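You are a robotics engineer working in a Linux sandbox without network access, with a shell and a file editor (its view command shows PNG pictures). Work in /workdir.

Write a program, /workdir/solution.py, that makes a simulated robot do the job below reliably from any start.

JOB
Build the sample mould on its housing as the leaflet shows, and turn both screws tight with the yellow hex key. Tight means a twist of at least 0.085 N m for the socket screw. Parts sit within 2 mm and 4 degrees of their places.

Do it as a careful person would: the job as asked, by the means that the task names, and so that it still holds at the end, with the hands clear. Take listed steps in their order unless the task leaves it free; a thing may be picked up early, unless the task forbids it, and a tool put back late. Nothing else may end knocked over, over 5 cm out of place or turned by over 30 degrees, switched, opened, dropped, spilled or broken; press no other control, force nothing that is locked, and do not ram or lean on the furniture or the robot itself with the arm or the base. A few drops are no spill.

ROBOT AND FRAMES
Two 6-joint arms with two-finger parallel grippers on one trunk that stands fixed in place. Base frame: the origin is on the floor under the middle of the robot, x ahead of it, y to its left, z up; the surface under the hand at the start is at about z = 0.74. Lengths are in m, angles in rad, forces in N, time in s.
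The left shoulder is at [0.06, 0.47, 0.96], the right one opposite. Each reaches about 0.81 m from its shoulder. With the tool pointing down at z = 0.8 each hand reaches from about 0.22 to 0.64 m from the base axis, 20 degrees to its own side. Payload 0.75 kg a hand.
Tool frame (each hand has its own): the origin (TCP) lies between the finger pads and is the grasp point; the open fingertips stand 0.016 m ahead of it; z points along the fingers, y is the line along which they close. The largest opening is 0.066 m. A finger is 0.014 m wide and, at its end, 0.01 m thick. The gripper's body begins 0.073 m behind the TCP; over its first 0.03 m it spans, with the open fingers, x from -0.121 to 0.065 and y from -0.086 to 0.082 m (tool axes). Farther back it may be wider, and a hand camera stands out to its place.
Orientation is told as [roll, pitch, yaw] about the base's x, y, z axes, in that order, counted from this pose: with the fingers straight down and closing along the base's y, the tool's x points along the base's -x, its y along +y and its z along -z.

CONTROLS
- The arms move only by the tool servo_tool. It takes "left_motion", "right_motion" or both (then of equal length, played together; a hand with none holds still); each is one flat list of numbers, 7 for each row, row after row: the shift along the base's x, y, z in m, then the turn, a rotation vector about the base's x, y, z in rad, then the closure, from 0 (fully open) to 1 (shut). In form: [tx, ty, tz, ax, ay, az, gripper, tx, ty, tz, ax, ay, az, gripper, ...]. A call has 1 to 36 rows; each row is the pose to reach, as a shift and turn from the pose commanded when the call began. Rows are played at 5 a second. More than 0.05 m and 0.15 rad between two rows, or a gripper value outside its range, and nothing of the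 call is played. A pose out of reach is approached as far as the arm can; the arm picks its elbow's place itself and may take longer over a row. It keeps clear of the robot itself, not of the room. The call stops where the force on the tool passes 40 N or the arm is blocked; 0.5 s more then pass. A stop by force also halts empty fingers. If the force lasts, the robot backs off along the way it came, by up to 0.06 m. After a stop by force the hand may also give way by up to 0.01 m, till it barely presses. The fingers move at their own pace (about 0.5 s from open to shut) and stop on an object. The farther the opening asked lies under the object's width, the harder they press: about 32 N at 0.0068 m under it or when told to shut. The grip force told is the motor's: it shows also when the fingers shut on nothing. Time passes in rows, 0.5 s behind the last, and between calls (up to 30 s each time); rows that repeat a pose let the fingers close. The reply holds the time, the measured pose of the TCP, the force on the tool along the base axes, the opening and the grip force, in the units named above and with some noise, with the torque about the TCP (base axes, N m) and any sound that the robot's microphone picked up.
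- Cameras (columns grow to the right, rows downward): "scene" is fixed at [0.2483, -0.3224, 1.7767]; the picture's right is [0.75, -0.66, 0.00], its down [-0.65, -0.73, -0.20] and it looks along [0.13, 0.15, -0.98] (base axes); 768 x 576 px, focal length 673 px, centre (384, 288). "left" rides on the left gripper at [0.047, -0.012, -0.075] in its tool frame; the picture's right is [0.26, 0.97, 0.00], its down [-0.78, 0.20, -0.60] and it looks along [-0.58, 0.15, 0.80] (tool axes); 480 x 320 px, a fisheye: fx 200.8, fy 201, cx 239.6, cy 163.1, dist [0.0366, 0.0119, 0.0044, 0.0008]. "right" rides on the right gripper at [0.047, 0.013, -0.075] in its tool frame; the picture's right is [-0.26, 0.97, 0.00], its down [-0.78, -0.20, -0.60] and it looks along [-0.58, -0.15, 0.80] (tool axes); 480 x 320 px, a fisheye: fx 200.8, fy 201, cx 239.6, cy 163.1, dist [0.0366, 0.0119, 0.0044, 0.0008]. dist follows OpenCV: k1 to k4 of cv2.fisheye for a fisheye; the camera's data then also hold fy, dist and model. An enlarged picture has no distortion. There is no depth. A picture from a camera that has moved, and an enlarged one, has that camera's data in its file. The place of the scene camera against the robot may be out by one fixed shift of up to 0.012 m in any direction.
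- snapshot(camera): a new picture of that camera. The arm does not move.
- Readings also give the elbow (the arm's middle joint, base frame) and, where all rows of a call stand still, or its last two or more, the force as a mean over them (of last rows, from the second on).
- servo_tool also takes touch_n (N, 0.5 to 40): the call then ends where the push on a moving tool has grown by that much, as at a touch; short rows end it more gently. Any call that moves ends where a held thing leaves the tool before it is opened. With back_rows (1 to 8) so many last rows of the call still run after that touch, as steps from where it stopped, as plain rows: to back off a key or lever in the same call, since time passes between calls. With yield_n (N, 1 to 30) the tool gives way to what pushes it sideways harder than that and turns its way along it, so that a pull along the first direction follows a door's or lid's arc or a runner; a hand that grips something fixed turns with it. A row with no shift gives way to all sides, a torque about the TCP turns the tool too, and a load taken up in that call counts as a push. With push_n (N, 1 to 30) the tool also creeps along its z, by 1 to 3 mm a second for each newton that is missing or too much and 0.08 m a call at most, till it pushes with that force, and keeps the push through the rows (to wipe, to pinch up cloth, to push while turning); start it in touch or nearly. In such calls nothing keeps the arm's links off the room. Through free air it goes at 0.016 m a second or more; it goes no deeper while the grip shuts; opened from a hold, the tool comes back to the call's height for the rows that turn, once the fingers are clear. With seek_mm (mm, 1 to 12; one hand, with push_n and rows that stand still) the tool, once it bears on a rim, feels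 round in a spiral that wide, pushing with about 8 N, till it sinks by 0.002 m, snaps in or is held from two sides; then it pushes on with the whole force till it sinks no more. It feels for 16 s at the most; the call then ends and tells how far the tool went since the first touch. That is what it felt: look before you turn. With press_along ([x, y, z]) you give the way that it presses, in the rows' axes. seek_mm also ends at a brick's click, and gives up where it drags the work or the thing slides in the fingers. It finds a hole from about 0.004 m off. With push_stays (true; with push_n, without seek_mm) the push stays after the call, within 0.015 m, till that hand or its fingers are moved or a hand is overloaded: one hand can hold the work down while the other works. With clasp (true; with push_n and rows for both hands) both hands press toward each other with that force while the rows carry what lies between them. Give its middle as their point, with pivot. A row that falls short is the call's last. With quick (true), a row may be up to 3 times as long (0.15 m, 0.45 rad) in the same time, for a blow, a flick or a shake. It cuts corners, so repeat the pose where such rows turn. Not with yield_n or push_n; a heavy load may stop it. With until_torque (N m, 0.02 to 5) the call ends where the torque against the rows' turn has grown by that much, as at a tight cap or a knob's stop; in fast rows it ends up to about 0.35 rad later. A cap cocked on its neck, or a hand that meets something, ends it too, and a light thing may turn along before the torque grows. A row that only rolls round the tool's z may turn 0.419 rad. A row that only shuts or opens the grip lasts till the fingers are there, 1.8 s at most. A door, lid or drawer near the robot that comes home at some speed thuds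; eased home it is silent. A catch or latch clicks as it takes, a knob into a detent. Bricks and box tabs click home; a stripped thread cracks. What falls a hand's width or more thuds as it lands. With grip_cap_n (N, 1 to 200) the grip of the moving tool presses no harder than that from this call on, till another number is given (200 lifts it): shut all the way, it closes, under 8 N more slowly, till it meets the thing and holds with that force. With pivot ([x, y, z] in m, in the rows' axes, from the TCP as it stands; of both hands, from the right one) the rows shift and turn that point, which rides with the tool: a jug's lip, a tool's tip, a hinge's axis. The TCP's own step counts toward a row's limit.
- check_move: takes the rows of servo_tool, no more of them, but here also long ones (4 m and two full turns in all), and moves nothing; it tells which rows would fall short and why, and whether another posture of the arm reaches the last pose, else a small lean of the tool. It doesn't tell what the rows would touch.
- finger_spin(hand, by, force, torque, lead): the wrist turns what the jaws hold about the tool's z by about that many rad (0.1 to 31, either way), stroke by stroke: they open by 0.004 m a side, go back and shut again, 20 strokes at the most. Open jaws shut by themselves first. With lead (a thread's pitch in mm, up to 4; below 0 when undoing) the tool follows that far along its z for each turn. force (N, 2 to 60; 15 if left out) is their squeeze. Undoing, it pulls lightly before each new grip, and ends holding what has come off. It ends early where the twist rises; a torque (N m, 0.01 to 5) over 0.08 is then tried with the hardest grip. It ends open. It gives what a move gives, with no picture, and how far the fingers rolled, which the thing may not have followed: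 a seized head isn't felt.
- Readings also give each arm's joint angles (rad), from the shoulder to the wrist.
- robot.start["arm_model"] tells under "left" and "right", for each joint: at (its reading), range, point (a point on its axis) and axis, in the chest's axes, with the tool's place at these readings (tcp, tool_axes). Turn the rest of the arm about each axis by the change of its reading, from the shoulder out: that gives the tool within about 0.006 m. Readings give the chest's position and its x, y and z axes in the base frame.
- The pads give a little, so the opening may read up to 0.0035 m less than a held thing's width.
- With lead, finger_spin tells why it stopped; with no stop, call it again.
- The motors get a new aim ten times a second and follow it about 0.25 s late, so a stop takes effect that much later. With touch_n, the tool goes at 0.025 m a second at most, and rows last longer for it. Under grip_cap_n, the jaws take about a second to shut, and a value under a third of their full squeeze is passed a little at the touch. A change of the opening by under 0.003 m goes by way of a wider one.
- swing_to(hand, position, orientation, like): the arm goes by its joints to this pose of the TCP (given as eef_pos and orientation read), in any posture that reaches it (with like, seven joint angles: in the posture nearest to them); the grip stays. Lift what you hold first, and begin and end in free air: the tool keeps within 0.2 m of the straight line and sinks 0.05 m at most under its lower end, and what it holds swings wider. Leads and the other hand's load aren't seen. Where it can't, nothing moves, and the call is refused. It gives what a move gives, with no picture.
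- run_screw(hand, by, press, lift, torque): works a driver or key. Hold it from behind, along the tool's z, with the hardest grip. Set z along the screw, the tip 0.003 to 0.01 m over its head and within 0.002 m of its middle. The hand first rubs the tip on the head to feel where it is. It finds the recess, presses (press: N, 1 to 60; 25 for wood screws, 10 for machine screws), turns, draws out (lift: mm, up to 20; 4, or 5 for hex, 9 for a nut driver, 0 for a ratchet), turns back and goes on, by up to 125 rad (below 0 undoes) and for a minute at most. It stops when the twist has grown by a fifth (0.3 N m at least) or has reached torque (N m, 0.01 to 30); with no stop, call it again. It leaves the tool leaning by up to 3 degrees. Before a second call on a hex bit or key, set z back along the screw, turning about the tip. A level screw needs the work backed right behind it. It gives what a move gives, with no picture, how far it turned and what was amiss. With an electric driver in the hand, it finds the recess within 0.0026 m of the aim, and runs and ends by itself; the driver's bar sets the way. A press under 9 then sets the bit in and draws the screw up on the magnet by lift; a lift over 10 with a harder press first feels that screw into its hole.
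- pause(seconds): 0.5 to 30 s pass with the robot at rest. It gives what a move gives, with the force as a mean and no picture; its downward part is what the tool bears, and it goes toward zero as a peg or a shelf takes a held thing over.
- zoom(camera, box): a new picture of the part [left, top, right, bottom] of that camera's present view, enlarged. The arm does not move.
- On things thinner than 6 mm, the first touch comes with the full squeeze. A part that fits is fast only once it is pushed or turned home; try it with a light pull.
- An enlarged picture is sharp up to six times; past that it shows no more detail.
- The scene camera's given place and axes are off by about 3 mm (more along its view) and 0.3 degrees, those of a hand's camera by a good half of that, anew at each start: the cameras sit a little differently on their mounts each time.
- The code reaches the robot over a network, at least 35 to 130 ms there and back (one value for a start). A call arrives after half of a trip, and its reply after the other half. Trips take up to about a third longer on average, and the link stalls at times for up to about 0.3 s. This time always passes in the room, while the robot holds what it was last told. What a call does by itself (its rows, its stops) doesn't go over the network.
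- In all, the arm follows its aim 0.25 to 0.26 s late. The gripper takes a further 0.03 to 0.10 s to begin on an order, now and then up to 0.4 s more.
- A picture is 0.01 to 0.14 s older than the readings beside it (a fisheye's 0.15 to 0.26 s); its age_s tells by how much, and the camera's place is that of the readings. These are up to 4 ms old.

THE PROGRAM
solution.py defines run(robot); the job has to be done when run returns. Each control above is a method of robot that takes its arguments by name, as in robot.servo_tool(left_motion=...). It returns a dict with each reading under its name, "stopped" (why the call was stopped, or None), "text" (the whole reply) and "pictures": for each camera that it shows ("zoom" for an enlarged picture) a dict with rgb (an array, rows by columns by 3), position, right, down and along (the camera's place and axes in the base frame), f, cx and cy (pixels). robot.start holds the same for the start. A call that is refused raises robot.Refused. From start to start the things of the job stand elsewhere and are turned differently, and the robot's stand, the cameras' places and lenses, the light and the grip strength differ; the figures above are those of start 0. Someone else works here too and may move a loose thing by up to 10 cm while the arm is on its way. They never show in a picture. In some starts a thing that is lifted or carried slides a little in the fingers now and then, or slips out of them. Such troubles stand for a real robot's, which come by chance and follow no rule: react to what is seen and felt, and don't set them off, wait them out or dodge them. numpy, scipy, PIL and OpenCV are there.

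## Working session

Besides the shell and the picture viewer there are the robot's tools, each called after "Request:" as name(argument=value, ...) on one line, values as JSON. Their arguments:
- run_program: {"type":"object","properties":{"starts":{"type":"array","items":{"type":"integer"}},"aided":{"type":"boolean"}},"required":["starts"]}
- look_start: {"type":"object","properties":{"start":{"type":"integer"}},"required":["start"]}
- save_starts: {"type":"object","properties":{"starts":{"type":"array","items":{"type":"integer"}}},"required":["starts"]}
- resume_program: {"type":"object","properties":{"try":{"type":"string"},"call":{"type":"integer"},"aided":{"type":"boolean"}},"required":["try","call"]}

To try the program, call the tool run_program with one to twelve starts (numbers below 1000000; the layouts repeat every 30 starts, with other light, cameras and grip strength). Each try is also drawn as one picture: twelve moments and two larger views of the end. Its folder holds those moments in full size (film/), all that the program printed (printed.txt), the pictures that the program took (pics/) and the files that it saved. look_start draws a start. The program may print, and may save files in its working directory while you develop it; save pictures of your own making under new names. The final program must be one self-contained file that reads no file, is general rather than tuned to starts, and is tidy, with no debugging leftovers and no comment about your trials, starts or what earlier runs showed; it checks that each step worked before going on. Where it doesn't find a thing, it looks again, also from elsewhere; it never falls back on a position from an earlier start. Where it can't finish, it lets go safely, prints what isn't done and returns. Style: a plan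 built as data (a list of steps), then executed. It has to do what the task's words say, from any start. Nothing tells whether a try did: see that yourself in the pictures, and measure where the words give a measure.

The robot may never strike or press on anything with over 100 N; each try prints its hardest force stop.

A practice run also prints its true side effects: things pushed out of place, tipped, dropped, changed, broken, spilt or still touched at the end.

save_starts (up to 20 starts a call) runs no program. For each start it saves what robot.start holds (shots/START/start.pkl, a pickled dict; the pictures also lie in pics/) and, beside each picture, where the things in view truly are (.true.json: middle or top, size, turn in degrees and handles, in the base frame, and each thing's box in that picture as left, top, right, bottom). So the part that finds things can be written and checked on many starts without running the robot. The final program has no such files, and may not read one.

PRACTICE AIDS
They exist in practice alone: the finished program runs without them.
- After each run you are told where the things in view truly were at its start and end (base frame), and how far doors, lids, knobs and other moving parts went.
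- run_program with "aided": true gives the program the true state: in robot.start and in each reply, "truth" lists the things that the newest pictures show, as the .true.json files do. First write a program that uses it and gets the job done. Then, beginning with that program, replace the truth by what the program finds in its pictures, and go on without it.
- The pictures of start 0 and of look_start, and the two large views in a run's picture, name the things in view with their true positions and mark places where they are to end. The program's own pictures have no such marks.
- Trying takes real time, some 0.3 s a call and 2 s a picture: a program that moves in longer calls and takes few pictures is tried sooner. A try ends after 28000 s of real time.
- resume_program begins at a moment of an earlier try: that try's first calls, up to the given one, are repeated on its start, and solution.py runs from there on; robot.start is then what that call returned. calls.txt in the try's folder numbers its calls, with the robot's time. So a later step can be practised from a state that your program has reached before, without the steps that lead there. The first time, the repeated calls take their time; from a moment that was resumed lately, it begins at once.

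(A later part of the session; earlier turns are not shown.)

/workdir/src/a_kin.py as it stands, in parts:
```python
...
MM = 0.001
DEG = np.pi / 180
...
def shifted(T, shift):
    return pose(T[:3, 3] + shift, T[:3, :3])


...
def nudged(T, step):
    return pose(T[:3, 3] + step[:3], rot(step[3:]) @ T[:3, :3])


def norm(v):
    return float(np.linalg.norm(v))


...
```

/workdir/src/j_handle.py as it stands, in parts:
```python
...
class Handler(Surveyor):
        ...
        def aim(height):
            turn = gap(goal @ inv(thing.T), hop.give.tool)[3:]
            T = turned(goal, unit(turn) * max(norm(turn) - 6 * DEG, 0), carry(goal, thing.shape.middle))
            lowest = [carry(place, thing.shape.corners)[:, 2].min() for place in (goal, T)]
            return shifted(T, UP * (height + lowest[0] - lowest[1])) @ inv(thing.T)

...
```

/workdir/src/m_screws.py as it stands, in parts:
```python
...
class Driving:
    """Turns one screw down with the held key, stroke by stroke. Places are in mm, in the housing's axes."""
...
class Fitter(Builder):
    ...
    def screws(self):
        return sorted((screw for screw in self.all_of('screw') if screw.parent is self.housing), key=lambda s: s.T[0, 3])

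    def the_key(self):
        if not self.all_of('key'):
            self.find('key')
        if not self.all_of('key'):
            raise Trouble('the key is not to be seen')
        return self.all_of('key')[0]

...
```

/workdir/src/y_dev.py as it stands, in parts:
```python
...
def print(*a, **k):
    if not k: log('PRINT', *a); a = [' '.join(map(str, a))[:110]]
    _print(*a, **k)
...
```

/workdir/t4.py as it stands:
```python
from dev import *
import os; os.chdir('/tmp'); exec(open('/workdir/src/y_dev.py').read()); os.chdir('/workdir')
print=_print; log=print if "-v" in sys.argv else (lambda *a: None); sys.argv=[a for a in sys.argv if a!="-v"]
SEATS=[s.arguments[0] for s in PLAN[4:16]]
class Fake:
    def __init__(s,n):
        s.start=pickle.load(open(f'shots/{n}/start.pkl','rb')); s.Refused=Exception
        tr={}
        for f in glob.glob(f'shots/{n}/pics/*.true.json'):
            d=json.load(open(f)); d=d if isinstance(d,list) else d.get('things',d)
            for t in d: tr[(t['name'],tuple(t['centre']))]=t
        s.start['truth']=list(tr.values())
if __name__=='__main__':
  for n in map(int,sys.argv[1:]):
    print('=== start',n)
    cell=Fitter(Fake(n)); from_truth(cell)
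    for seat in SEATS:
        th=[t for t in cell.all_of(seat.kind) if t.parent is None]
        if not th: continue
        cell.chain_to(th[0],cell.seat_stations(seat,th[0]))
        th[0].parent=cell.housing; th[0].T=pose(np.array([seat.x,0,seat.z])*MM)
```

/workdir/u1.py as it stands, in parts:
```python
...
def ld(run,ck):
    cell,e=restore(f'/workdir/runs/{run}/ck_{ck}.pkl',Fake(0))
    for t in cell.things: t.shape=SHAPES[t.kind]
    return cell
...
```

```bash
cd /workdir && cat src/f_arm.py && cat src/w_plan.py && cat src/y_dev.py && cat e21.py
```

```text
# ---------------------------------------------------------------- the arms

WIDEST = 0.066
ERROR_SIZES = np.r_[np.array([0.7, 0.7, 0.7, 1.0, 3.0, 3.0]) * DEG, np.ones(3) * 8 * MM]
WOBBLE = np.r_[np.ones(3) * 1.0 * MM, np.ones(3) * 0.3 * DEG]
JITTER = np.r_[np.ones(3) * 0.1 * MM, np.ones(3) * 0.05 * DEG]
AIM_WEIGHTS = np.array([1, 1, 0.4, 0.025, 0.025, 0.025])
SAG = np.array([0, 50, 22, 75, 40, 0]) * 1e-3
GIVE = np.array([9, 4.6, 4, 12.5, 11.3, 50]) * 1e-3
STICKING = np.array([3, 10, 10.5, 3.5, 5, 4]) * 1e-3
JOINT_COSTS = np.array([0.1, 0.05, 0.05, 0.14, 0.14, 0.03])
CREEP_SHARES = np.array([0.85, 0.8, 0.7, 0.6, 0.6, 0.6])
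CREEP_STEPS = np.array([0.5, 1.2, 1.65, 2, 2, 2]) * 1e-3


class Trouble(Exception):
    """A step went wrong in a way that another go may mend."""


class Stopped(Trouble):
    """The robot ended a move early."""


class Arm(Node):
    """One arm; the node is the pose where its tool truly is.

    The errors are the offsets of the six joints, the shift of the arm's base, and a rest that
    changes with the posture. The joints stick and sag, so each one is commanded beyond its aim.
    """

    def __init__(self, robot, side, belief):
        super().__init__(np.eye(4))
        self.robot, self.side, self.belief = robot, side, belief
        self.sign = 1 if side == 'left' else -1
        self.chain = Chain(robot.start['arm_model'][side], np.array(robot.start['chest position']))
        self.errors = np.zeros(15)
        self.learnt, self.urge, self.restless = np.zeros((2, 6)), np.zeros(6), False
        self.opening, self.held, self.gripped, self.other = WIDEST, None, 0.0, None
        self.press, self.hop, self.mishaps = 0.0, None, []
        self.q = self.command = np.array(robot.start[side + '_joint angles'])[Chain.REAL]
        belief.enter(self, np.diag(np.r_[ERROR_SIZES, WOBBLE] ** 2))
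        self.sense(robot.start)
        picture = robot.start['pictures'][side]
        self.camera = Node(inv(self.T) @ camera_pose(picture), self)
        self.lens = picture['f'], np.array([picture['cx'], picture['cy']]), np.array(picture['rgb'].shape[1::-1])
        belief.enter(self.camera, spread_of((2, 2, 3), 0.2))

    def true_pose(self, q):
        return nudged(shifted(self.chain.fk(q + self.errors[:6]), self.errors[6:9]), self.errors[9:])

    def joints_for(self, T):
        """The joint readings at which the tool is truly at this pose, or None."""
        q = self.chain.ik(shifted(nudged(T, -self.errors[9:]), -self.errors[6:9]))
        return None if q is None else q - self.errors[:6]

    def sensitivity(self):
        G = np.c_[self.chain.jacobian(self.q + self.errors[:6]), np.eye(6)[:, :3], np.eye(6)]
        return block_diag(self.T[:3, :3].T, self.T[:3, :3].T) @ G

    def correct(self, step):
        self.errors += step
        self.T = self.true_pose(self.q)

    def sense(self, reply):
        axes = Rotation.from_euler('xyz', reply[self.side + '_orientation']).as_matrix() @ TOOL_DOWN
        coarse = np.array(reply[self.side + '_joint angles'])[Chain.REAL]
        q = self.chain.ik(pose(reply[self.side + '_eef_pos'], axes))
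        q = coarse if q is None or np.abs(q - coarse).max() > 0.1 else q
        kept = np.exp(-norm(q - self.q) / 0.6)
        self.errors[9:] *= kept
        self.belief.fade(self, np.r_[np.ones(9), np.full(6, kept)],
                         np.diag(np.r_[np.zeros(9), WOBBLE ** 2 * (1 - kept ** 2) + JITTER ** 2]))
        self.q, self.T = q, self.true_pose(q)
        self.width = reply[self.side + '_grip_width']
        self.wrench = np.r_[reply[self.side + '_wrist_force'], reply[self.side + '_torque']]
        self.shape = hand_shape(round(self.width / MM), self.sign)

    def call(self, control, **arguments):
        reply = getattr(self.robot, control)(**arguments)
        self.sense(reply)
        self.other.sense(reply)
        self.restless, self.urge = True, np.zeros(6)
        return reply

    def rest(self):
        """Take the strain off the joints, which would go on creeping towards their commands."""
        if self.restless:
            self.swing(self.q - self.band(self.q).mean(0))
            self.restless = False

    def bodies(self, q=None, loaded=True):
        """The shapes of the hand, of the two links and of the load, each with its pose."""
        q = self.q if q is None else q
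        T, (_, points, axes) = self.true_pose(q), self.chain.frames(q)
        found = [(self.shape, T)]
        for a, b in (points[1:3], points[2:4]):
            along = unit(b - a)
            found.append((LINK_SHAPE, pose(a, np.c_[np.cross(axes[1], along), axes[1], along])))
        return found + ([(self.held.shape, T @ self.held.T)] if self.held and loaded else [])

    def band(self, q):
        """By how much each joint ends beyond its command when it turns forward (first row) and backward."""
        T, points, axes = self.chain.frames(q)
        lever, outer = (np.cross(at - points, axes)[:, 2] for at in ((T[:3, 3] + points[3]) / 2, T[:3, 3]))
        load = (WEIGHTS.get(self.held.kind, 0) if self.held else 0) - self.press
        middle = SAG * lever + GIVE * outer * load
        half = STICKING * (1 + np.array([0, 2.3 * lever[1] + 0.16 * outer[1] * load, 0, 0, 0, 0]))
        return np.array([middle - half, middle + half]) + self.learnt

    def play(self, commands, openings=None, **stops):
        """Send joint commands as rows of poses."""
        openings = [self.opening] * len(commands) if openings is None else openings
        rows, last = [], self.command
        for command, opening in zip(commands, openings):
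            step = gap(self.chain.fk(last), self.chain.fk(command))
            count = 1 + int(max(norm(step[:3]) / 0.044, norm(step[3:]) / 0.14))
            rows += [(last + (command - last) * (k + 1) / count, opening) for k in range(count)]
            last = command
        for first in range(0, len(rows), 36):
            begin = self.chain.fk(self.command)
            motion = [np.r_[gap(begin, self.chain.fk(command)), np.clip(1 - opening / WIDEST, 0, 1)]
                      for command, opening in rows[first:first + 36]]
            self.command, self.opening = rows[first:first + 36][-1]
            self.check(self.call('servo_tool', **{self.side + '_motion': np.concatenate(motion).tolist()}, **stops))

    def swing(self, command):
        """Send one joint command. This is far more exact than a row."""
        T = self.chain.fk(command)
        try:
            reply = self.call('swing_to', hand=self.side, position=T[:3, 3].tolist(),
                              orientation=Rotation.from_matrix(T[:3, :3] @ TOOL_DOWN).as_euler('xyz').tolist(),
                              like=np.insert(command, 2, 0).tolist())
        except self.robot.Refused:
            return self.play([command])
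        self.command = command
        self.check(reply)

    @property
    def emptied(self):
        return self.held is not None and self.width < self.gripped - 1.8 * MM

    def check(self, reply):
        if reply['stopped']:
            self.command = self.q
            self.learnt[:] = 0
        if self.emptied:
            raise Trouble(f'the {self.held.kind} has left the {self.side} hand')
        if reply['stopped']:
            raise Stopped(f'the {self.side} hand was stopped: {reply["stopped"]}')

    def commands_for(self, path):
        """The commands that give these joint readings, and which way each joint turns last (or 0)."""
        lag, anchor, ways, commands = self.q - self.command, self.q, np.zeros(6), []
        for q in path:
            turning = np.abs(q - anchor) > 0.3e-3
            ways = np.where(turning, np.sign(q - anchor), ways)
            anchor = np.where(turning, q, anchor)
            command = q - np.where(ways == 0, lag, np.where(ways > 0, *self.band(q)))
            command[2] = max(command[2], self.chain.crook + 0.08)
            commands.append(command)
        return commands, ways

    def follow(self, path, **stops):
        """Go through these joint readings, one to a row."""
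        self.learnt *= 0.5
        self.play(self.commands_for(path)[0], **stops)

    def step_to(self, q, free=True):
        """One short move. In free air, learn from where the joints end."""
        before = self.q
        (command,), ways = self.commands_for([q])
        slack = command - (q - before) - self.command
        if np.abs(q - before).max() > 8e-3 and np.abs(slack).max() > 12e-3:
            self.swing(self.command + 0.85 * slack)
        self.swing(command)
        if free:
            stuck = (self.q - before) * ways < np.minimum(0.3 * np.abs(q - before), 1.5e-3)
            news = (self.q - q) * np.abs(ways) - stuck * ways * 0.05 * np.ptp(self.band(q), axis=0)
            self.learnt += np.where(ways > 0, [news, 0.3 * news], [0.3 * news, news])
            self.learnt = np.clip(self.learnt, -0.02, 0.02)

    def line_to(self, T, stride):
        """The joint readings along a straight line, so many metres apart."""
        step = gap(self.T, T)
        count = 1 + int(max(norm(step[:3]) / stride, norm(step[3:]) / (4 * stride)))
        path = [self.joints_for(between(self.T, T, (k + 1) / count)) for k in range(count)]
        if any(q is None for q in path) or np.abs(np.diff([self.q] + path, axis=0)).max() > 1.5:
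            raise Trouble(f'the {self.side} hand cannot reach that far')
        return path

    def glide(self, T, stride=0.025, free=True):
        for q in self.line_to(T, stride):
            self.step_to(q, free)

    def miss(self, T, point):
        return np.r_[carry(T, point) - carry(self.T, point), gap(self.T, T)[3:]]

    def creep(self, T, point):
        """One step of a slow servo that brings a point of the tool to its place in this pose."""
        A = self.chain.jacobian(self.q + self.errors[:6], point) * AIM_WEIGHTS[:, None]
        step = np.linalg.solve(A.T @ A + np.diag(JOINT_COSTS ** 2), A.T @ (self.miss(T, point) * AIM_WEIGHTS))
        urge = np.clip(np.where(step * self.urge > 0, self.urge + 0.28 * step, 1e-6 * step), -0.012, 0.012)
        band = self.band(self.q)
        lead = CREEP_SHARES * np.ptp(band, axis=0) / 2 * np.clip(step / CREEP_STEPS, -1, 1)
        self.swing(self.q - band.mean(0) + lead + 0.52 * step + urge)
        self.urge = urge

    def settle(self, T, point, sideways, height, tries=8):
        """Creep till the point is within so many mm of its place."""
        for _ in range(tries):
            miss = self.miss(T, point) / MM
            if norm(miss[:2]) < sideways and abs(miss[2]) < height:
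                return
            self.creep(T, point)

    def grip(self, opening, pace=0.008):
        """Open or shut the fingers, by so many metres a row."""
        self.rest()
        count = int(np.clip(abs(opening - self.width) / pace, 1, 8))
        self.play([self.command] * (count + 2), list(np.linspace(self.width, opening, count + 1)[1:]) + [opening] * 2)
        return self.width

    def fisheye(self, points, T=None):
        """Where points lie in the hand camera's picture."""
        f, centre, _ = self.lens
        local = carry(inv((self.T if T is None else T) @ self.camera.T), points)
        aside = np.linalg.norm(local[:, :2], axis=1, keepdims=True) + 1e-9
        angle = np.arctan2(aside, local[:, 2:])
        return centre + f * angle * (1 + 0.04 * angle ** 2) * local[:, :2] / aside


# ---------------------------------------------------------------- the plan

Step = namedtuple('Step', 'title action arguments goes', defaults=((), 8))

PLAN = [
    Step('survey the table', Fitter.survey),
    Step('get to know the left arm', Fitter.calibrate, ('left',)),
    Step('get to know the right arm', Fitter.calibrate, ('right',)),
    Step('find every part', Fitter.take_stock),
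    Step('mount the ejector plate', Fitter.mount, (Seat('ejector plate', 0, 16, (104,), 0.8),)),
    Step('stand the first ejector pin', Fitter.mount, (Seat('pin', -13, 20.5, (26,), 0.2),)),
    Step('stand the second ejector pin', Fitter.mount, (Seat('pin', 13, 20.5, (26,), 0.2),)),
    Step('mount the retainer plate', Fitter.mount, (Seat('retainer plate', 0, 26, (104, 91), 0.8),)),
    Step('mount the first return spring', Fitter.mount, (Seat('spring', -38, 36, (104,), 0.8),)),
    Step('mount the second return spring', Fitter.mount, (Seat('spring', 38, 36, (104,), 0.8),)),
    Step('mount the core plate', Fitter.mount, (Seat('core plate', 0, 66, (104, 91), 0.8),)),
    Step('set the core insert in', Fitter.mount, (Seat('insert', 0, 78, (91, 86), 0.3),)),
    Step('mount the cavity plate', Fitter.mount, (Seat('cavity plate', 0, 86, (104, 94), 0.8),)),
    Step('set the sprue bush in', Fitter.mount, (Seat('bush', 0, 94.5, (106,), 0.2),)),
    Step('set the first screw in', Fitter.mount, (Seat('screw', -18, 106, (113.7,), 0.3),)),
    Step('set the second screw in', Fitter.mount, (Seat('screw', 18, 106, (113.7,), 0.3),)),
    Step('tighten the first screw', Fitter.tighten, (0,), 5),
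    Step('tighten the second screw', Fitter.tighten, (1,), 5),
    Step('put the key back', Fitter.return_key),
    Step('take the hands away', Fitter.clear_hands),
]


def carry_out(fitter, step):
    """Try a step; after trouble, recover and try again. Did it work?"""
    for go in range(step.goes):
        try:
            if go:
                fitter.recover()
            step.action(fitter, *step.arguments)
            return True
        except (Trouble, LookupError, ValueError, fitter.robot.Refused) as trouble:
            print(f'Trouble at "{step.title}": {trouble}')
    return False


def run(robot):
    fitter = Fitter(robot)
    for number, step in enumerate(PLAN):
        if not carry_out(fitter, step):
            with suppress(Trouble, LookupError, ValueError, robot.Refused):
                fitter.clear_hands()
            print('Not done:', '; '.join(left.title for left in PLAN[number:]))
            return
    print('The mould is built and both screws are tight.')


import pickle, time, os, sys, traceback
LOGF = open('log.txt', 'w')
CALLS = [0]
NOW = [0.0]
BUDGET = [2400]
class OverBudget(BaseException): pass
def mmdeg(g): return np.round(np.r_[g[:3] / MM, g[3:] / DEG], 2)
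np.set_printoptions(precision=4, suppress=True, linewidth=200)
def log(*a):
    print(f'[{CALLS[0]} {NOW[0]:.0f}s]', *a, file=LOGF, flush=True)
class Spy:
    def __init__(s, robot):
        s.r = robot; s.start = robot.start; s.Refused = robot.Refused; s.truth = robot.start.get('truth')
    def __getattr__(s, n):
        f = getattr(s.r, n)
        def g(**k):
            if CALLS[0] > BUDGET[0]: raise OverBudget()
            r = f(**k); CALLS[0] += 1; NOW[0] = r.get('time') or NOW[0]; s.last = r
            if r.get('truth'): s.truth = r['truth']
            if r.get('stopped'): log('STOPPED', n, r['stopped'])
            for line in r.get('text', '').split('\n'):
                if any(w in line for w in ('sound', 'heard', 'short', 'reach')): log('NOTE', line[:200])
            return r
        return g
def overlay(view, things, blockers=()):
    im = np.ascontiguousarray(view.rgb.astype(np.uint8))
    for t in things:
        tr = Trace(view, t, list(dict.fromkeys(list(things) + list(blockers))), [], 5)
        for p in tr.pixels: cv2.circle(im, tuple(np.round(p * 16).astype(int).tolist()), 10, (255, 0, 255), -1, cv2.LINE_AA, 4)
    return im
os.makedirs('ov', exist_ok=True)
_zoom = Cell.zoom
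def zoom(s, camera, *a):
    v = _zoom(s, camera, *a); v.tag = f'{CALLS[0]:04d}_{camera[0]}'; v.shown = []
    return v
Cell.zoom = zoom
_run = Fit.run
def frun(s, *a, **k):
    t0 = time.process_time(); _run(s, *a, **k)
    if all(hasattr(v, 'tag') for v in s.views) and not QUIET[0]:
        off = s.offset().reshape(-1, 6)
        log('fit', [v.tag for v in s.views], f'Q={s.quality():.2f} cpu={time.process_time() - t0:.1f}',
            ' '.join(f"{getattr(t, 'kind', '?')[:7]}:{s.quality([t]):.2f}/{s.seen.get(t, 0)}" for t in s.things if s.seen.get(t, 0)),
            '|', ' '.join(f"{getattr(n, 'kind', getattr(n, 'side', 'cam'))[:7]}{np.round(mmdeg(o), 1).tolist()}" for n, o in zip(s.free, off) if np.abs(mmdeg(o)).max() > 0.5))
        for v in s.views:
            v.shown = list(dict.fromkeys(v.shown + s.things))
            cv2.imwrite(f'ov/{v.tag}.jpg', overlay(v, v.shown, s.blockers)[..., ::-1], [1, 88])
    return s
QUIET = [False]
Fit.run = frun
NAMES = {'ejector plate': 'ejector plate', 'retainer plate': 'retainer plate', 'core plate': 'core plate', 'core insert': 'insert',
         'cavity plate': 'cavity plate', 'sprue bush': 'bush', 'ejector pin': 'pin', 'return spring': 'spring', 'socket screw': 'screw'}
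def from_truth(cell, tr=None):
    tr = tr or cell.robot.start['truth']
    pin = max((t['centre'] for t in tr if t['name'] == 'ejector pin'), key=lambda c: c[1]); o = np.array([pin[0], pin[1], TABLE])
    for kind, d in (('housing', (.17, -.205)), ('pin rack', (0, -.055)), ('screw rack', (-.015, -.475)), ('key stand', (.09, -.585))):
        cell.add(kind, flat(o + [*d, 0], -90 * DEG), spread_of((1, 1, .05), (.02, .02, .3)) if kind != 'screw rack' else spread_of((8, 8, .05), (.02, .02, .3)))
    cell.add('key', flat([0, 0, .004], 0), spread_of((1, 1, .1), (1, 1, 2))).parent = cell.all_of('key stand')[0]
    cell.add('leaflet', flat(o + [.46, -.205, 0], -90 * DEG), spread_of(1, 1)).fixed = True
    for t in tr:
        if t['name'] in NAMES:
            cell.add(NAMES[t['name']], flat([*t['centre'][:2], t['foot_top_z'][0]], t['yaw'] * DEG * (SORTS[NAMES[t['name']]].folds < 12)), spread_of((1, 1, .05), (.1, .1, 1)))
    cell.stocked = True
class _Pk(pickle.Pickler):
    def persistent_id(s, o):
        if isinstance(o, Spy): return ('robot', 0)
        if isinstance(o, type) and globals().get(o.__name__) is o: return ('cls', o.__name__)
        if isinstance(o, Shape):
            for k, v in SHAPES.items():
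                if v is o: return ('shape', k)
            return ('none', 0)
        if isinstance(o, View): return ('none', 0)
def checkpoint(cell, name, extra=None):
    with open(f'ck_{name}.pkl', 'wb') as f: _Pk(f).dump((cell, CALLS[0], extra))
    log('CHECKPOINT', name, CALLS[0])
Hop.__new__.__defaults__ = (0, 0)
def restore(path, robot):
    class U(pickle.Unpickler):
        def persistent_load(s, p):
            return {'robot': lambda: robot, 'cls': lambda: globals()[p[1]], 'shape': lambda: SHAPES[p[1]], 'none': lambda: None}[p[0]]()
    cell, CALLS[0], extra = U(open(path, 'rb')).load()
    for arm in cell.arms: arm.shape = hand_shape(round(arm.width / MM), arm.sign); arm.__dict__.setdefault('mishaps', [])
    cell.__dict__.setdefault('errand', None); cell.__dict__.setdefault('filled', []); cell.__dict__.setdefault('seat', None)
    return cell, extra
def describe(chain):
    if not chain: return 'none'
    def one(s): return f"{np.round(s.T[:2, 3], 2).tolist()} dir{np.round(s.tool[:3, 2], 2).tolist()} op{s.opening / MM:.0f}"
    return ' ; '.join(f"{h.arm.side}{' SLIDE' + str(np.round(h.take.station.slide[:2], 2)) if h.take.station.slide.any() else ''} G{np.round((inv(h.take.T) @ h.take.tool)[:3, 3] / MM).tolist()} {one(h.take)} -> {one(h.give)}" for h in chain)
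_chain_to = Handler.chain_to
def chain_to(s, thing, goals):
    t0 = time.process_time(); c = _chain_to(s, thing, goals); log('chain', thing.kind, f'cpu={time.process_time() - t0:.1f}', describe(c)); return c
Handler.chain_to = chain_to
_right = Handler.hop_to_right
def hop_to_right(s, thing):
    t0 = time.process_time(); c = _right(s, thing)
    log('right', thing.kind, np.round(thing.world[:3, 2], 2), f'cpu={time.process_time() - t0:.1f}', describe(c), c and (round(c[0].cost, 1), 'roll', round(np.arcsin((inv(c[0].take.T) @ c[0].take.tool)[2, 1]) / DEG), 'to', np.round(c[0].give.T[2, :3], 2))); return c
Handler.hop_to_right = hop_to_right
_grip = Arm.grip
def grip(s, *a):
    T = s.T; w = _grip(s, *a); log('grip', s.side, round(a[0] / MM, 1), '->', round(w / MM, 1), mmdeg(gap(T, s.T))); return w
Arm.grip = grip

def refind(cell, kind):
    for arm in cell.arms: cell.park(arm)
    cell.robot.snapshot(camera='scene')
    for t in cell.robot.truth:
        if NAMES.get(t['name']) == kind and all(norm(x.middle[:2] - t['centre'][:2]) > .004 for x in cell.all_of(kind)):
            x = max((x for x in cell.all_of(kind) if x.parent is None), key=lambda x: min(norm(x.middle[:2] - u['centre'][:2]) for u in cell.robot.truth if NAMES.get(u['name']) == kind))
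            x.T = flat([*t['centre'][:2], t['foot_top_z'][0]], t['yaw'] * DEG); cell.belief.enter(x, resting(x.T)); log('refound', kind, t['centre'])
REC = []
_call = Arm.call
def call(s, control, **k):
    q0, t0 = s.q, NOW[0]; r = _call(s, control, **k)
    REC.append(dict(n=CALLS[0], side=s.side, control=control, q0=q0, q=s.q, dt=NOW[0] - t0, wrench=s.wrench, held=getattr(s.held, 'kind', None), stopped=r['stopped'], cmd=s.command))
    return r
Arm.call = call
_check = Arm.check
def check(s, r):
    REC[-1]['cmd'] = s.command; _check(s, r)
Arm.check = check
def dump(): pickle.dump(REC, open('rec.pkl', 'wb'))

def tr(cell,name='socket screw'):
    return [(t['centre'],t['yaw'],t['foot_top_z']) for t in cell.robot.truth or [] if t['name']==name]
def state(s,*a):
    L=inv(s.cell.housing.world)@s.key.world
    log(*a,'tip',np.round(s.tip,2),'yaw',round(s.angle/DEG,1),'lean',np.round(L[:2,2]/DEG,1),'lag',np.round((s.arm.q-s.arm.command)*1e3,1),'w',s.arm.wrench,'width',s.arm.width,'left',round(s.turns_left*360))
    if a[0]=='measured' and s.cell.robot.truth: log('   truth',tr(s.cell))
Driving.state=state

_carry_out, _main, _print = carry_out, run, print
def print(*a, **k):
    if not k: log('PRINT', *a); a = [' '.join(map(str, a))[:110]]
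    _print(*a, **k)
def carry_out(fitter, step):
    log('#####', step.title, f'cpu={time.process_time():.0f}')
    ok = _carry_out(fitter, step); checkpoint(fitter, str([s.title for s in PLAN].index(step.title))); dump(); return ok
def run(robot):
    try: _main(Spy(robot))
    except OverBudget: dump(); _print('over budget')
    log('END', f'cpu={time.process_time():.0f}'); _print(f'calls {CALLS[0]} time {NOW[0]:.0f} cpu {time.process_time():.0f}')
_scan = Surveyor.scan
def scan(s):
    v = _scan(s); cv2.imwrite(f'ov/{CALLS[0]:04d}_scan.jpg', v.rgb[..., ::-1], [1, 90]); return v
Surveyor.scan = scan
_seek = Surveyor.seek
def seek(s, view, area=None):
    if s.missing() and s.stocked or area is not None:
        checkpoint(s, f'seek{CALLS[0]}', dict(rgb=np.asarray(view.rgb).astype(np.uint8), f=view.f, centre=view.centre, node=view.node, area=area))
    return _seek(s, view, area)
Surveyor.seek = seek


import re
START = int(re.search(r'start(\d+)', os.getcwd())[1])
DROPS = {'ejector plate': 3, 'retainer plate': 2, 'core plate': 2} if START >= 900 else {}
RNG = np.random.default_rng(START); FORCED = [False]
_follow = Arm.follow
def follow(s, path, **k):
    if s.held and DROPS.get(s.held.kind, 0) > 0 and len(path) >= 7 and RNG.random() < .85:
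        DROPS[s.held.kind] -= 1; cut = int(RNG.integers(1, len(path) - 1)); c = s.commands_for(path)[0][:cut + 2]; o = s.opening
        log('FORCED DROP', s.held.kind, cut, len(path)); FORCED[0] = True
        s.play(c, [o] * cut + [min(s.width + .005, WIDEST)] * 2); log('   at', np.round(s.held.middle, 3)); s.play([s.command] * 3, [o] * 3)
        raise Trouble('forced')
    return _follow(s, path, **k)
Arm.follow = follow
def _carry_out(fitter, step):
    go = left = 0
    while left < step.goes:
        try:
            if go: fitter.recover()
            go += 1; step.action(fitter, *step.arguments); return True
        except (Trouble, LookupError, ValueError, fitter.robot.Refused) as trouble:
            if isinstance(trouble, (LookupError, ValueError)): log('EXC', traceback.format_exc())
            go += 1; log('PRINT Trouble', step.title, trouble); left = 0 if FORCED[0] else left + 1
            if not FORCED[0]: _print(CALLS[0], step.title, str(trouble)[:60])
            FORCED[0] = False; checkpoint(fitter, f'trouble{CALLS[0]}'); dump()
    return False
def drop_key(f, dx, dy):
    key = f.the_key(); hop = Station(f.arms, 'key', key.world, f.obstacles([key], 0), 0.056, (16, 8), grips=HANDLE_GRIPS).best()[1]
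    f.key_yaws.append(yaw_of(key.T)); f.pick(key, hop); a = hop.arm
    f.travel(a, shifted(a.T, (f.housing.middle + [dx, dy, 0] - key.middle) * [1, 1, 0] + UP * 0.04))
    log('FORCED DROP key'); a.play([a.command] * 2, [0.03] * 2); a.play([a.command] * 3, [0.01] * 3) if 0 else None; f.let_go(a); f.recover()
if DROPS: PLAN = PLAN[:4] + [Step('drop key', drop_key, (-.02, -.2)), Step('key back', Fitter.return_key, ())] + PLAN[4:11]; BUDGET[0] = 1700
```

```bash
cd /workdir && cat kl2.py; python3 kl2.py 035_start44 1600 1700 2>&1 | cut -c1-220 | head -60; grep -n "out of reach" -B12 runs/035_start44/printed.txt | cut -c1-200 | head -60
```

```text
import sys,re
lo=int(sys.argv[2]); hi=int(sys.argv[3]) if len(sys.argv)>3 else 1e9
for l in open(f'/workdir/runs/{sys.argv[1]}/log.txt'):
    m=re.match(r'\[(\d+) (\d+)s\] (.*)',l)
    if not m or not lo<=int(m[1])<=hi or ' fit ' in l: continue
    t=m[3]; f=lambda k:[float(x) for x in re.findall(r'-?\d+\.?\d*',re.search(k+r' \[(.*?)\]',t)[1])]
    if ' tip ' in t:
        tip,lag,w=f('tip'),f('lag'),f(' w')
        print(m[1],t.split(' tip')[0],f"r{(tip[0]**2+tip[1]**2)**.5:.1f} z{tip[2]:.1f}",'yaw',re.search(r'yaw (\S+)',t)[1],f'lag6 {lag[5]:.0f} tz {w[5]} w',re.search(r'width (\S+)',t)[1],'left',t.split('left')[1].strip())
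    elif 'truth' in t: print('     ',re.findall(r'\], (-?\d+)\.0, \[(\S+),',t))
    else: print(m[1],t[:150])
1602 turned r0.5 z-0.2 yaw -95.1 lag6 -8 tz 0.2 w 0.015 left 1625
1604 lifted r0.6 z7.5 yaw -91.1 lag6 -1 tz 0.15 w 0.015 left 1625
1609   gauge 4.51 -> 4.75 52.6 75.3
1609 measured [0. 0. 0.] r0.8 z8.5 yaw -10.3 lag6 3 tz -0.16 w 0.0148 left 1710
1615 turned r0.7 z-3.3 yaw -95.1 lag6 3 tz 0.16 w 0.0148 left 1625
1617 lifted r0.3 z5.9 yaw -91.1 lag6 2 tz 0.15 w 0.0148 left 1625
1622   gauge 4.51 -> 4.5 31.0 65.2
1622 measured [0. 0. 0.] r2.4 z8.3 yaw -10.4 lag6 -1 tz -0.12 w 0.0148 left 1620
1626 turned r0.5 z-3.1 yaw -94.9 lag6 2 tz 0.13 w 0.0148 left 1535
1628 lifted r0.5 z5.9 yaw -90.9 lag6 6 tz 0.16 w 0.0148 left 1535
1633   gauge 4.26 -> 4.25 49.7 76.3
1633 measured [0. 0. 0.] r2.4 z12.0 yaw -10.5 lag6 5 tz -0.14 w 0.0148 left 1530
1637 turned r0.7 z-0.7 yaw -95.0 lag6 -0 tz 0.19 w 0.0148 left 1446
1639 lifted r1.5 z5.9 yaw -91.0 lag6 5 tz 0.17 w 0.0148 left 1446
1644   gauge 4.01 -> 4.0 60.2 79.5
1644 measured [0. 0. 0.] r1.4 z4.5 yaw -10.2 lag6 -6 tz 0.0 w 0.0148 left 1440
1654 turned r0.2 z-0.7 yaw -94.9 lag6 -9 tz 0.18 w 0.0148 left 1355
1656 lifted r1.0 z5.7 yaw -90.9 lag6 9 tz 0.14 w 0.0148 left 1355
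1661   gauge 3.76 -> 4.0 31.3 66.1
1661 measured [0. 0. 0.] r3.0 z13.3 yaw -10.1 lag6 1 tz -0.11 w 0.0148 left 1440
1669 turned r0.2 z0.9 yaw -94.7 lag6 -14 tz 0.17 w 0.0148 left 1355
1671 lifted r0.9 z5.8 yaw -90.7 lag6 -0 tz 0.12 w 0.0148 left 1355
1671 PRINT Trouble tighten the second screw the screw is out of reach
1671 CHECKPOINT trouble1671 1671
1678   room 0.0
1686   room 0.0
1686   lower 48.1 [-1.6   0.69 -0.01  0.01  0.27 -0.33] [-5.5  2.2 -3.3] 0
1687   lower 48.1 [-1.31  0.48 -0.01  0.01  0.27 -0.33] [ 3.  -1.2  3.4] 0
1688   lower 47.9 [-0.95  0.37 -0.01  0.02  0.19 -0.41] [ 3.  -1.5  3.9] 1
1689   lower 44.6 [ 0.35  0.49  0.   -0.15 -0.21 -0.29] [-13.3   4.2   0.9] 0
1690   lower 43.0 [ 0.53  0.    0.   -0.25 -0.26 -0.32] [-12.8   2.7   1.1] 0
1692   lower 34.4 [ 0.26 -0.01  0.   -0.13 -0.29  0.06] [ 2.9 -2.8  3.8] 0
1693   lower 25.5 [ 0.39 -0.11  0.   -0.11 -0.1  -0.01] [ 3.8 -3.2  4.3] 0
1694   lower 16.9 [ 0.31 -0.13  0.   -0.2  -0.33  0.11] [ 3.8 -2.   4.4] 0
1695   lower 7.9 [ 0.8  -0.34  0.01 -0.17 -0.22 -0.03] [ 3.7 -1.7  4.5] 0
1696   lower 7.2 [-0.28  0.06 -0.   -0.18 -0.22 -0.03] [-14.9   4.5   1. ] 0
1697   lower 6.6 [-0.3   0.06 -0.   -0.18 -0.26 -0.07] [-13.6   3.7   2.5] 0
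1698   lower 4.8 [ 0.41 -0.13  0.   -0.23 -0.44  0.01] [-12.2   3.3   2.6] 0
1699   lower 4.7 [ 0.31 -0.04  0.   -0.17 -0.44  0.01] [-10.    2.4   3.2] 1
1700   lower 4.6 [-0.46  0.07 -0.   -0.23 -0.4   0.05] [-13.1   3.1   7.3] 2
1-1403 tighten the first screw the key has slid in the fingers
2:1671 tighten the second screw the screw is out of reach
3:2009 tighten the second screw the screw is out of reach
```

```bash
cd /workdir && cat src/a_kin.py | sed -n 60,155p; grep -n "def strain" -A28 src/h_grips.py; python3 kl2.py 035_start44 1980 2012 | cut -c1-200; cat u1.py
```

```text
def gap(A, B):
    """The shift and the turn that lead from A to B, as one vector of six."""
    return np.r_[B[:3, 3] - A[:3, 3], rotvec(B[:3, :3] @ A[:3, :3].T)]


def nudged(T, step):
    return pose(T[:3, 3] + step[:3], rot(step[3:]) @ T[:3, :3])


def norm(v):
    return float(np.linalg.norm(v))


def unit(v):
    return np.asarray(v, float) / max(norm(v), 1e-12)


def wrap(angle, period=2 * np.pi):
    return (angle + period / 2) % period - period / 2


def yaw_of(T):
    return np.arctan2(T[1, 0], T[0, 0])


def tilt_of(T):
    return np.arccos(np.clip(T[2, 2], -1, 1))


def heading(angle):
    return np.array([np.cos(angle), np.sin(angle), 0.0])


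# ---------------------------------------------------------------- kinematics

class Chain:
    """Forward and inverse kinematics of one arm, built from the robot's arm model."""

    REAL = [0, 1, 3, 4, 5, 6]

    def __init__(self, model, chest):
        points = np.array(model['point'])[self.REAL] + chest
        self.limits = np.array(model['range'])[self.REAL]
        self.sign = np.sign(model['axis'][0][2])
        self.shoulder = points[1]
        self.upper = norm(points[2] - points[1])
        self.fore = norm(points[4] - points[2])
        self.hand = norm(np.array(model['tcp']) + chest - points[4])
        arm = points[2] - points[1]
        outward = heading(self.sign * model['at'][0])
        self.crook = np.arctan2(arm @ outward, arm[2]) - model['at'][1]

    def frames(self, q):
        """The tool's pose and, for each joint, a point on its axis and the axis."""
        R1 = rot(UP * self.sign * q[0])
        side = R1[:, 1]
        elbow = self.shoulder + self.upper * (rot(side * (q[1] + self.crook)) @ UP)
        R3 = R1 @ rot([0, q[1] + q[2], 0])
        wrist = elbow + self.fore * R3[:, 2]
        R4 = R3 @ rot([0, 0, self.sign * q[3]])
        R5 = R4 @ rot([0, q[4], 0])
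        R6 = R5 @ rot([0, 0, self.sign * q[5]])
        points = np.array([self.shoulder, self.shoulder, elbow, wrist, wrist, wrist])
        axes = np.array([UP * self.sign, side, side, self.sign * R3[:, 2], R4[:, 1], self.sign * R5[:, 2]])
        return pose(wrist + self.hand * R6[:, 2], R6), points, axes

    def fk(self, q):
        return self.frames(q)[0]

    def jacobian(self, q, point=(0, 0, 0)):
        T, points, axes = self.frames(q)
        return np.vstack([np.cross(axes, carry(T, point) - points).T, axes.T])

    def postures(self, poses):
        """Joint angles with the elbow up and the wrist unflipped, for any array of poses; NaN beyond reach."""
        d = np.moveaxis(poses[..., :3, 3] - self.hand * poses[..., :3, 2] - self.shoulder, -1, 0)
        cosine = ((d ** 2).sum(0) - self.upper ** 2 - self.fore ** 2) / (2 * self.upper * self.fore)
        bend = np.arccos(np.where(np.abs(cosine) < 1, cosine, np.nan))
        swing = np.arctan2(d[1], d[0])
        lean = np.arctan2(np.hypot(d[0], d[1]), d[2]) - np.arctan2(
            self.fore * np.sin(bend), self.upper + self.fore * cosine)
        x, y, z = np.moveaxis(poses[..., :3, :3], (-2, -1), (0, 1))
        x, y = np.cos(swing) * x + np.sin(swing) * y, np.cos(swing) * y - np.sin(swing) * x
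        x, z = np.cos(lean + bend) * x - np.sin(lean + bend) * z, np.sin(lean + bend) * x + np.cos(lean + bend) * z
        return np.stack([self.sign * swing, lean - self.crook, bend + self.crook, self.sign * np.arctan2(y[2], x[2]),
                         np.arccos(np.clip(z[2], -1, 1)), self.sign * np.arctan2(z[1], -z[0])], -1)

    def ik(self, T):
        q = self.postures(T)
        return None if np.isnan(q).any() else q

    def room(self, q):
        """How far the nearest joint is from its end."""
        return np.minimum(q - self.limits[:, 0], self.limits[:, 1] - q).min(-1)
107:def strain(arm, tools):
108-    """How awkward these poses of the tool are for the arm; infinite where it can't take them."""
109-    q = arm.chain.postures(nudged(np.eye(4), -np.r_[arm.errors[6:9], 0, 0, 0]) @ tools)
110-    reach = (arm.chain.upper + arm.chain.fore) * np.cos((q[..., 2] - arm.chain.crook) / 2)
111-    room = arm.chain.room(q - arm.errors[:6])
112-    cost = (np.maximum(reach - 0.52, 0) / 0.035) ** 2 + (np.maximum(0.7 - q[..., 4], 0) / 0.2) ** 2
113-    cost += (np.maximum(0.4 - room, 0) / 0.2) ** 2 + 6 * (room < 0.1) + (1 + tools[..., 2, 2]) * 1.5
114-    for T in arm.mishaps:
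115-        alike = (tools[..., :3, :3] * T[:3, :3]).sum((-1, -2)) > 2.85
116-        cost += 2.0 * (alike & (np.linalg.norm(tools[..., :2, 3] - T[:2, 3], axis=-1) < 0.04))
117-    return np.where((reach < 0.598) & (room > 0.03) & (q[..., 4] > 0.2), cost, np.inf)
118-
119-
120-class Station:
121-    """A pose in which a part is taken or put, and what each grip of each arm costs there.
122-
123-    The costs are hopeful at first; check() adds what the things round about have to say.
124-    The hand may slide along the table before it lifts. Unless poses are given, any twin of the pose will do.
125-    """
126-
127-    def __init__(self, arms, kind, T, obstacles, lift, spares=(14, 7), extra=0.0, weight=1, lifted=True,
128-                 slide=0 * UP, grips=None, poses=None):
129-        self.arms, self.grips, self.T, self.shape = arms, grips or grips_of(kind), T, SHAPES[kind]
130-        self.obstacles, self.lift, self.spares, self.slide = obstacles, lift, spares, slide
131-        self.poses = twins_of(kind, T) if poses is None else poses
132-        self.tools = self.poses[:, None] @ np.array([grip.T for grip in self.grips])
133-        solids = hand_shape(min(66, round(PINCHES[kind][0].width) + spares[-1]), 1).solids
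134-        fingers, body = (self.tools[..., 2, :3] @ np.vstack([solid.corners for solid in part]).T
135-                         + self.tools[..., 2, 3:] - TABLE for part in (solids[:4], solids[4:]))
1983 turned r0.1 z-3.3 yaw -280.3 lag6 0 tz 0.29 w 0.0149 left 95
1985 lifted r1.0 z6.8 yaw -276.3 lag6 5 tz 0.16 w 0.0149 left 95
1988   gauge 0.26 -> 0.25 39.4 69.8
1988 free 0.0 r1.5 z9.4 yaw -276.3 lag6 -6 tz 0.18 w 0.0149 left 90
1993   gauge 0.25 -> 0.0 26.8 49.1
1993 measured [0. 0. 0.] r1.7 z4.7 yaw -195.0 lag6 -3 tz 0.15 w 0.0149 left 0
2009 PRINT Trouble tighten the second screw the screw is out of reach
2009 CHECKPOINT trouble2009 2009
from t4 import *
def ld(run,ck):
    cell,e=restore(f'/workdir/runs/{run}/ck_{ck}.pkl',Fake(0))
    for t in cell.things: t.shape=SHAPES[t.kind]
    return cell
if __name__=='__main__':
  cell=ld('032_start24','trouble1199'); th=[t for t in cell.loose()][0]; print(th.kind,th.middle); arm=cell.arms[1]
  print(arm.chain.limits, arm.chain.hand, arm.chain.upper, arm.chain.fore, arm.chain.crook)
  st=next(cell.sources(th)); print(len(st.grips), np.isfinite(st.least).sum())
  ob=cell.obstacles([th],0)
  for tilt in range(-60,61,10):
    row=[]
    for yaw in range(0,360,30):
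        T=tool_pose(th.middle+UP*.003,yaw*DEG,tilt*DEG)@pose(-FINGERTIP); q=arm.chain.ik(T)
        row.append('   --   ' if q is None else f"{ob.room([(hand_shape(17,-1),T)],.02)/MM:3.0f}/{q[4]:.1f}{'*' if np.isfinite(strain(arm,T)) else '!' if arm.chain.room(q)<.03 else ' '}")
    print(f'{tilt:4}',' '.join(row))
```

```bash
cd /workdir && ls runs/035_start44/ck_* | tr '\n' ' ' && cat > u22.py <<'E'
from u1 import *
for ck in ('trouble1671','trouble2009'):
    cell=ld('035_start44',ck); key=cell.the_key(); arm=key.parent; screw=cell.screws()[1]
    print(ck,arm.side,'errs',np.round(arm.errors[:6]/DEG,1),np.round(arm.errors[6:9]/MM,1),'upper+fore',arm.chain.upper+arm.chain.fore)
    d=Driving(cell,arm,screw); print('sweep now',d.first/DEG,d.last/DEG,'grip',np.round(key.T[:3,:3],2).tolist(),key.T[:3,3])
    def reach(T):
        T=shifted(nudged(T,-arm.errors[9:]),-arm.errors[6:9]); return norm(T[:3,3]-arm.chain.hand*T[:3,2]-arm.chain.shoulder)
    for h in (-4,0,9,15):
        print(h,[f'{a}:{reach(d.aim(h,a*DEG)):.3f}' for a in range(0,-360,-15)])
E
OMP_NUM_THREADS=1 python3 u22.py
```

```text
runs/035_start44/ck_0.pkl runs/035_start44/ck_1.pkl runs/035_start44/ck_10.pkl runs/035_start44/ck_11.pkl runs/035_start44/ck_12.pkl runs/035_start44/ck_13.pkl runs/035_start44/ck_14.pkl runs/035_start44/ck_15.pkl runs/035_start44/ck_16.pkl runs/035_start44/ck_17.pkl runs/035_start44/ck_18.pkl runs/035_start44/ck_19.pkl runs/035_start44/ck_2.pkl runs/035_start44/ck_3.pkl runs/035_start44/ck_4.pkl runs/035_start44/ck_5.pkl runs/035_start44/ck_6.pkl runs/035_start44/ck_7.pkl runs/035_start44/ck_8.pkl runs/035_start44/ck_9.pkl runs/035_start44/ck_trouble1403.pkl runs/035_start44/ck_trouble1671.pkl runs/035_start44/ck_trouble2009.pkl trouble1671 right errs [-0.9  0.1 -0.2  2.1 -0.8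  0.9] [-0.3  6.3  0.8] upper+fore 0.6058554766380964
sweep now -14.999999999999998 -90.0 grip [[-0.76, 0.01, -0.65], [0.0, 1.0, 0.01], [0.65, 0.0, -0.76]] [ 0.0654 -0.0005  0.0765]
-4 ['0:0.622', '-15:0.595', '-30:0.574', '-45:0.562', '-60:0.561', '-75:0.570', '-90:0.588', '-105:0.614', '-120:0.644', '-135:0.677', '-150:0.710', '-165:0.740', '-180:0.767', '-195:0.788', '-210:0.803', '-225:0.811', '-240:0.812', '-255:0.806', '-270:0.793', '-285:0.773', '-300:0.748', '-315:0.718', '-330:0.686', '-345:0.653']
0 ['0:0.623', '-15:0.596', '-30:0.575', '-45:0.563', '-60:0.562', '-75:0.571', '-90:0.589', '-105:0.615', '-120:0.645', '-135:0.678', '-150:0.711', '-165:0.741', '-180:0.768', '-195:0.789', '-210:0.804', '-225:0.812', '-240:0.813', '-255:0.807', '-270:0.794', '-285:0.774', '-300:0.749', '-315:0.719', '-330:0.687', '-345:0.654']
9 ['0:0.625', '-15:0.598', '-30:0.578', '-45:0.566', '-60:0.565', '-75:0.573', '-90:0.592', '-105:0.617', '-120:0.648', '-135:0.680', '-150:0.713', '-165:0.743', '-180:0.769', '-195:0.791', '-210:0.806', '-225:0.814', '-240:0.815', '-255:0.809', '-270:0.796', '-285:0.776', '-300:0.751', '-315:0.721', '-330:0.689', '-345:0.656']
15 ['0:0.627', '-15:0.600', '-30:0.579', '-45:0.568', '-60:0.566', '-75:0.575', '-90:0.593', '-105:0.619', '-120:0.649', '-135:0.682', '-150:0.714', '-165:0.744', '-180:0.771', '-195:0.792', '-210:0.807', '-225:0.815', '-240:0.816', '-255:0.810', '-270:0.797', '-285:0.777', '-300:0.752', '-315:0.723', '-330:0.691', '-345:0.658']
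trouble2009 right errs [-0.9  0.  -0.2  2.1 -0.8  0.9] [-0.2  6.   0.6] upper+fore 0.6058554766380964
sweep now -195.0 -275.0 grip [[0.74, -0.0, -0.67], [-0.01, -1.0, -0.0], [-0.67, 0.0, -0.74]] [0.0687 0.0001 0.0759]
-4 ['0:0.773', '-15:0.794', '-30:0.809', '-45:0.817', '-60:0.818', '-75:0.811', '-90:0.797', '-105:0.776', '-120:0.750', '-135:0.719', '-150:0.686', '-165:0.652', '-180:0.620', '-195:0.592', '-210:0.572', '-225:0.560', '-240:0.559', '-255:0.569', '-270:0.589', '-285:0.616', '-300:0.648', '-315:0.681', '-330:0.715', '-345:0.746']
0 ['0:0.773', '-15:0.795', '-30:0.810', '-45:0.818', '-60:0.818', '-75:0.811', '-90:0.797', '-105:0.777', '-120:0.750', '-135:0.720', '-150:0.687', '-165:0.653', '-180:0.621', '-195:0.593', '-210:0.573', '-225:0.561', '-240:0.560', '-255:0.570', '-270:0.590', '-285:0.617', '-300:0.648', '-315:0.682', '-330:0.716', '-345:0.747']
9 ['0:0.775', '-15:0.797', '-30:0.811', '-45:0.819', '-60:0.820', '-75:0.813', '-90:0.799', '-105:0.778', '-120:0.752', '-135:0.722', '-150:0.689', '-165:0.655', '-180:0.623', '-195:0.596', '-210:0.575', '-225:0.564', '-240:0.563', '-255:0.573', '-270:0.592', '-285:0.619', '-300:0.651', '-315:0.684', '-330:0.717', '-345:0.748']
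15 ['0:0.776', '-15:0.798', '-30:0.813', '-45:0.821', '-60:0.821', '-75:0.814', '-90:0.800', '-105:0.780', '-120:0.754', '-135:0.723', '-150:0.690', '-165:0.657', '-180:0.625', '-195:0.597', '-210:0.577', '-225:0.565', '-240:0.565', '-255:0.575', '-270:0.594', '-285:0.621', '-300:0.652', '-315:0.686', '-330:0.719', '-345:0.750']
```

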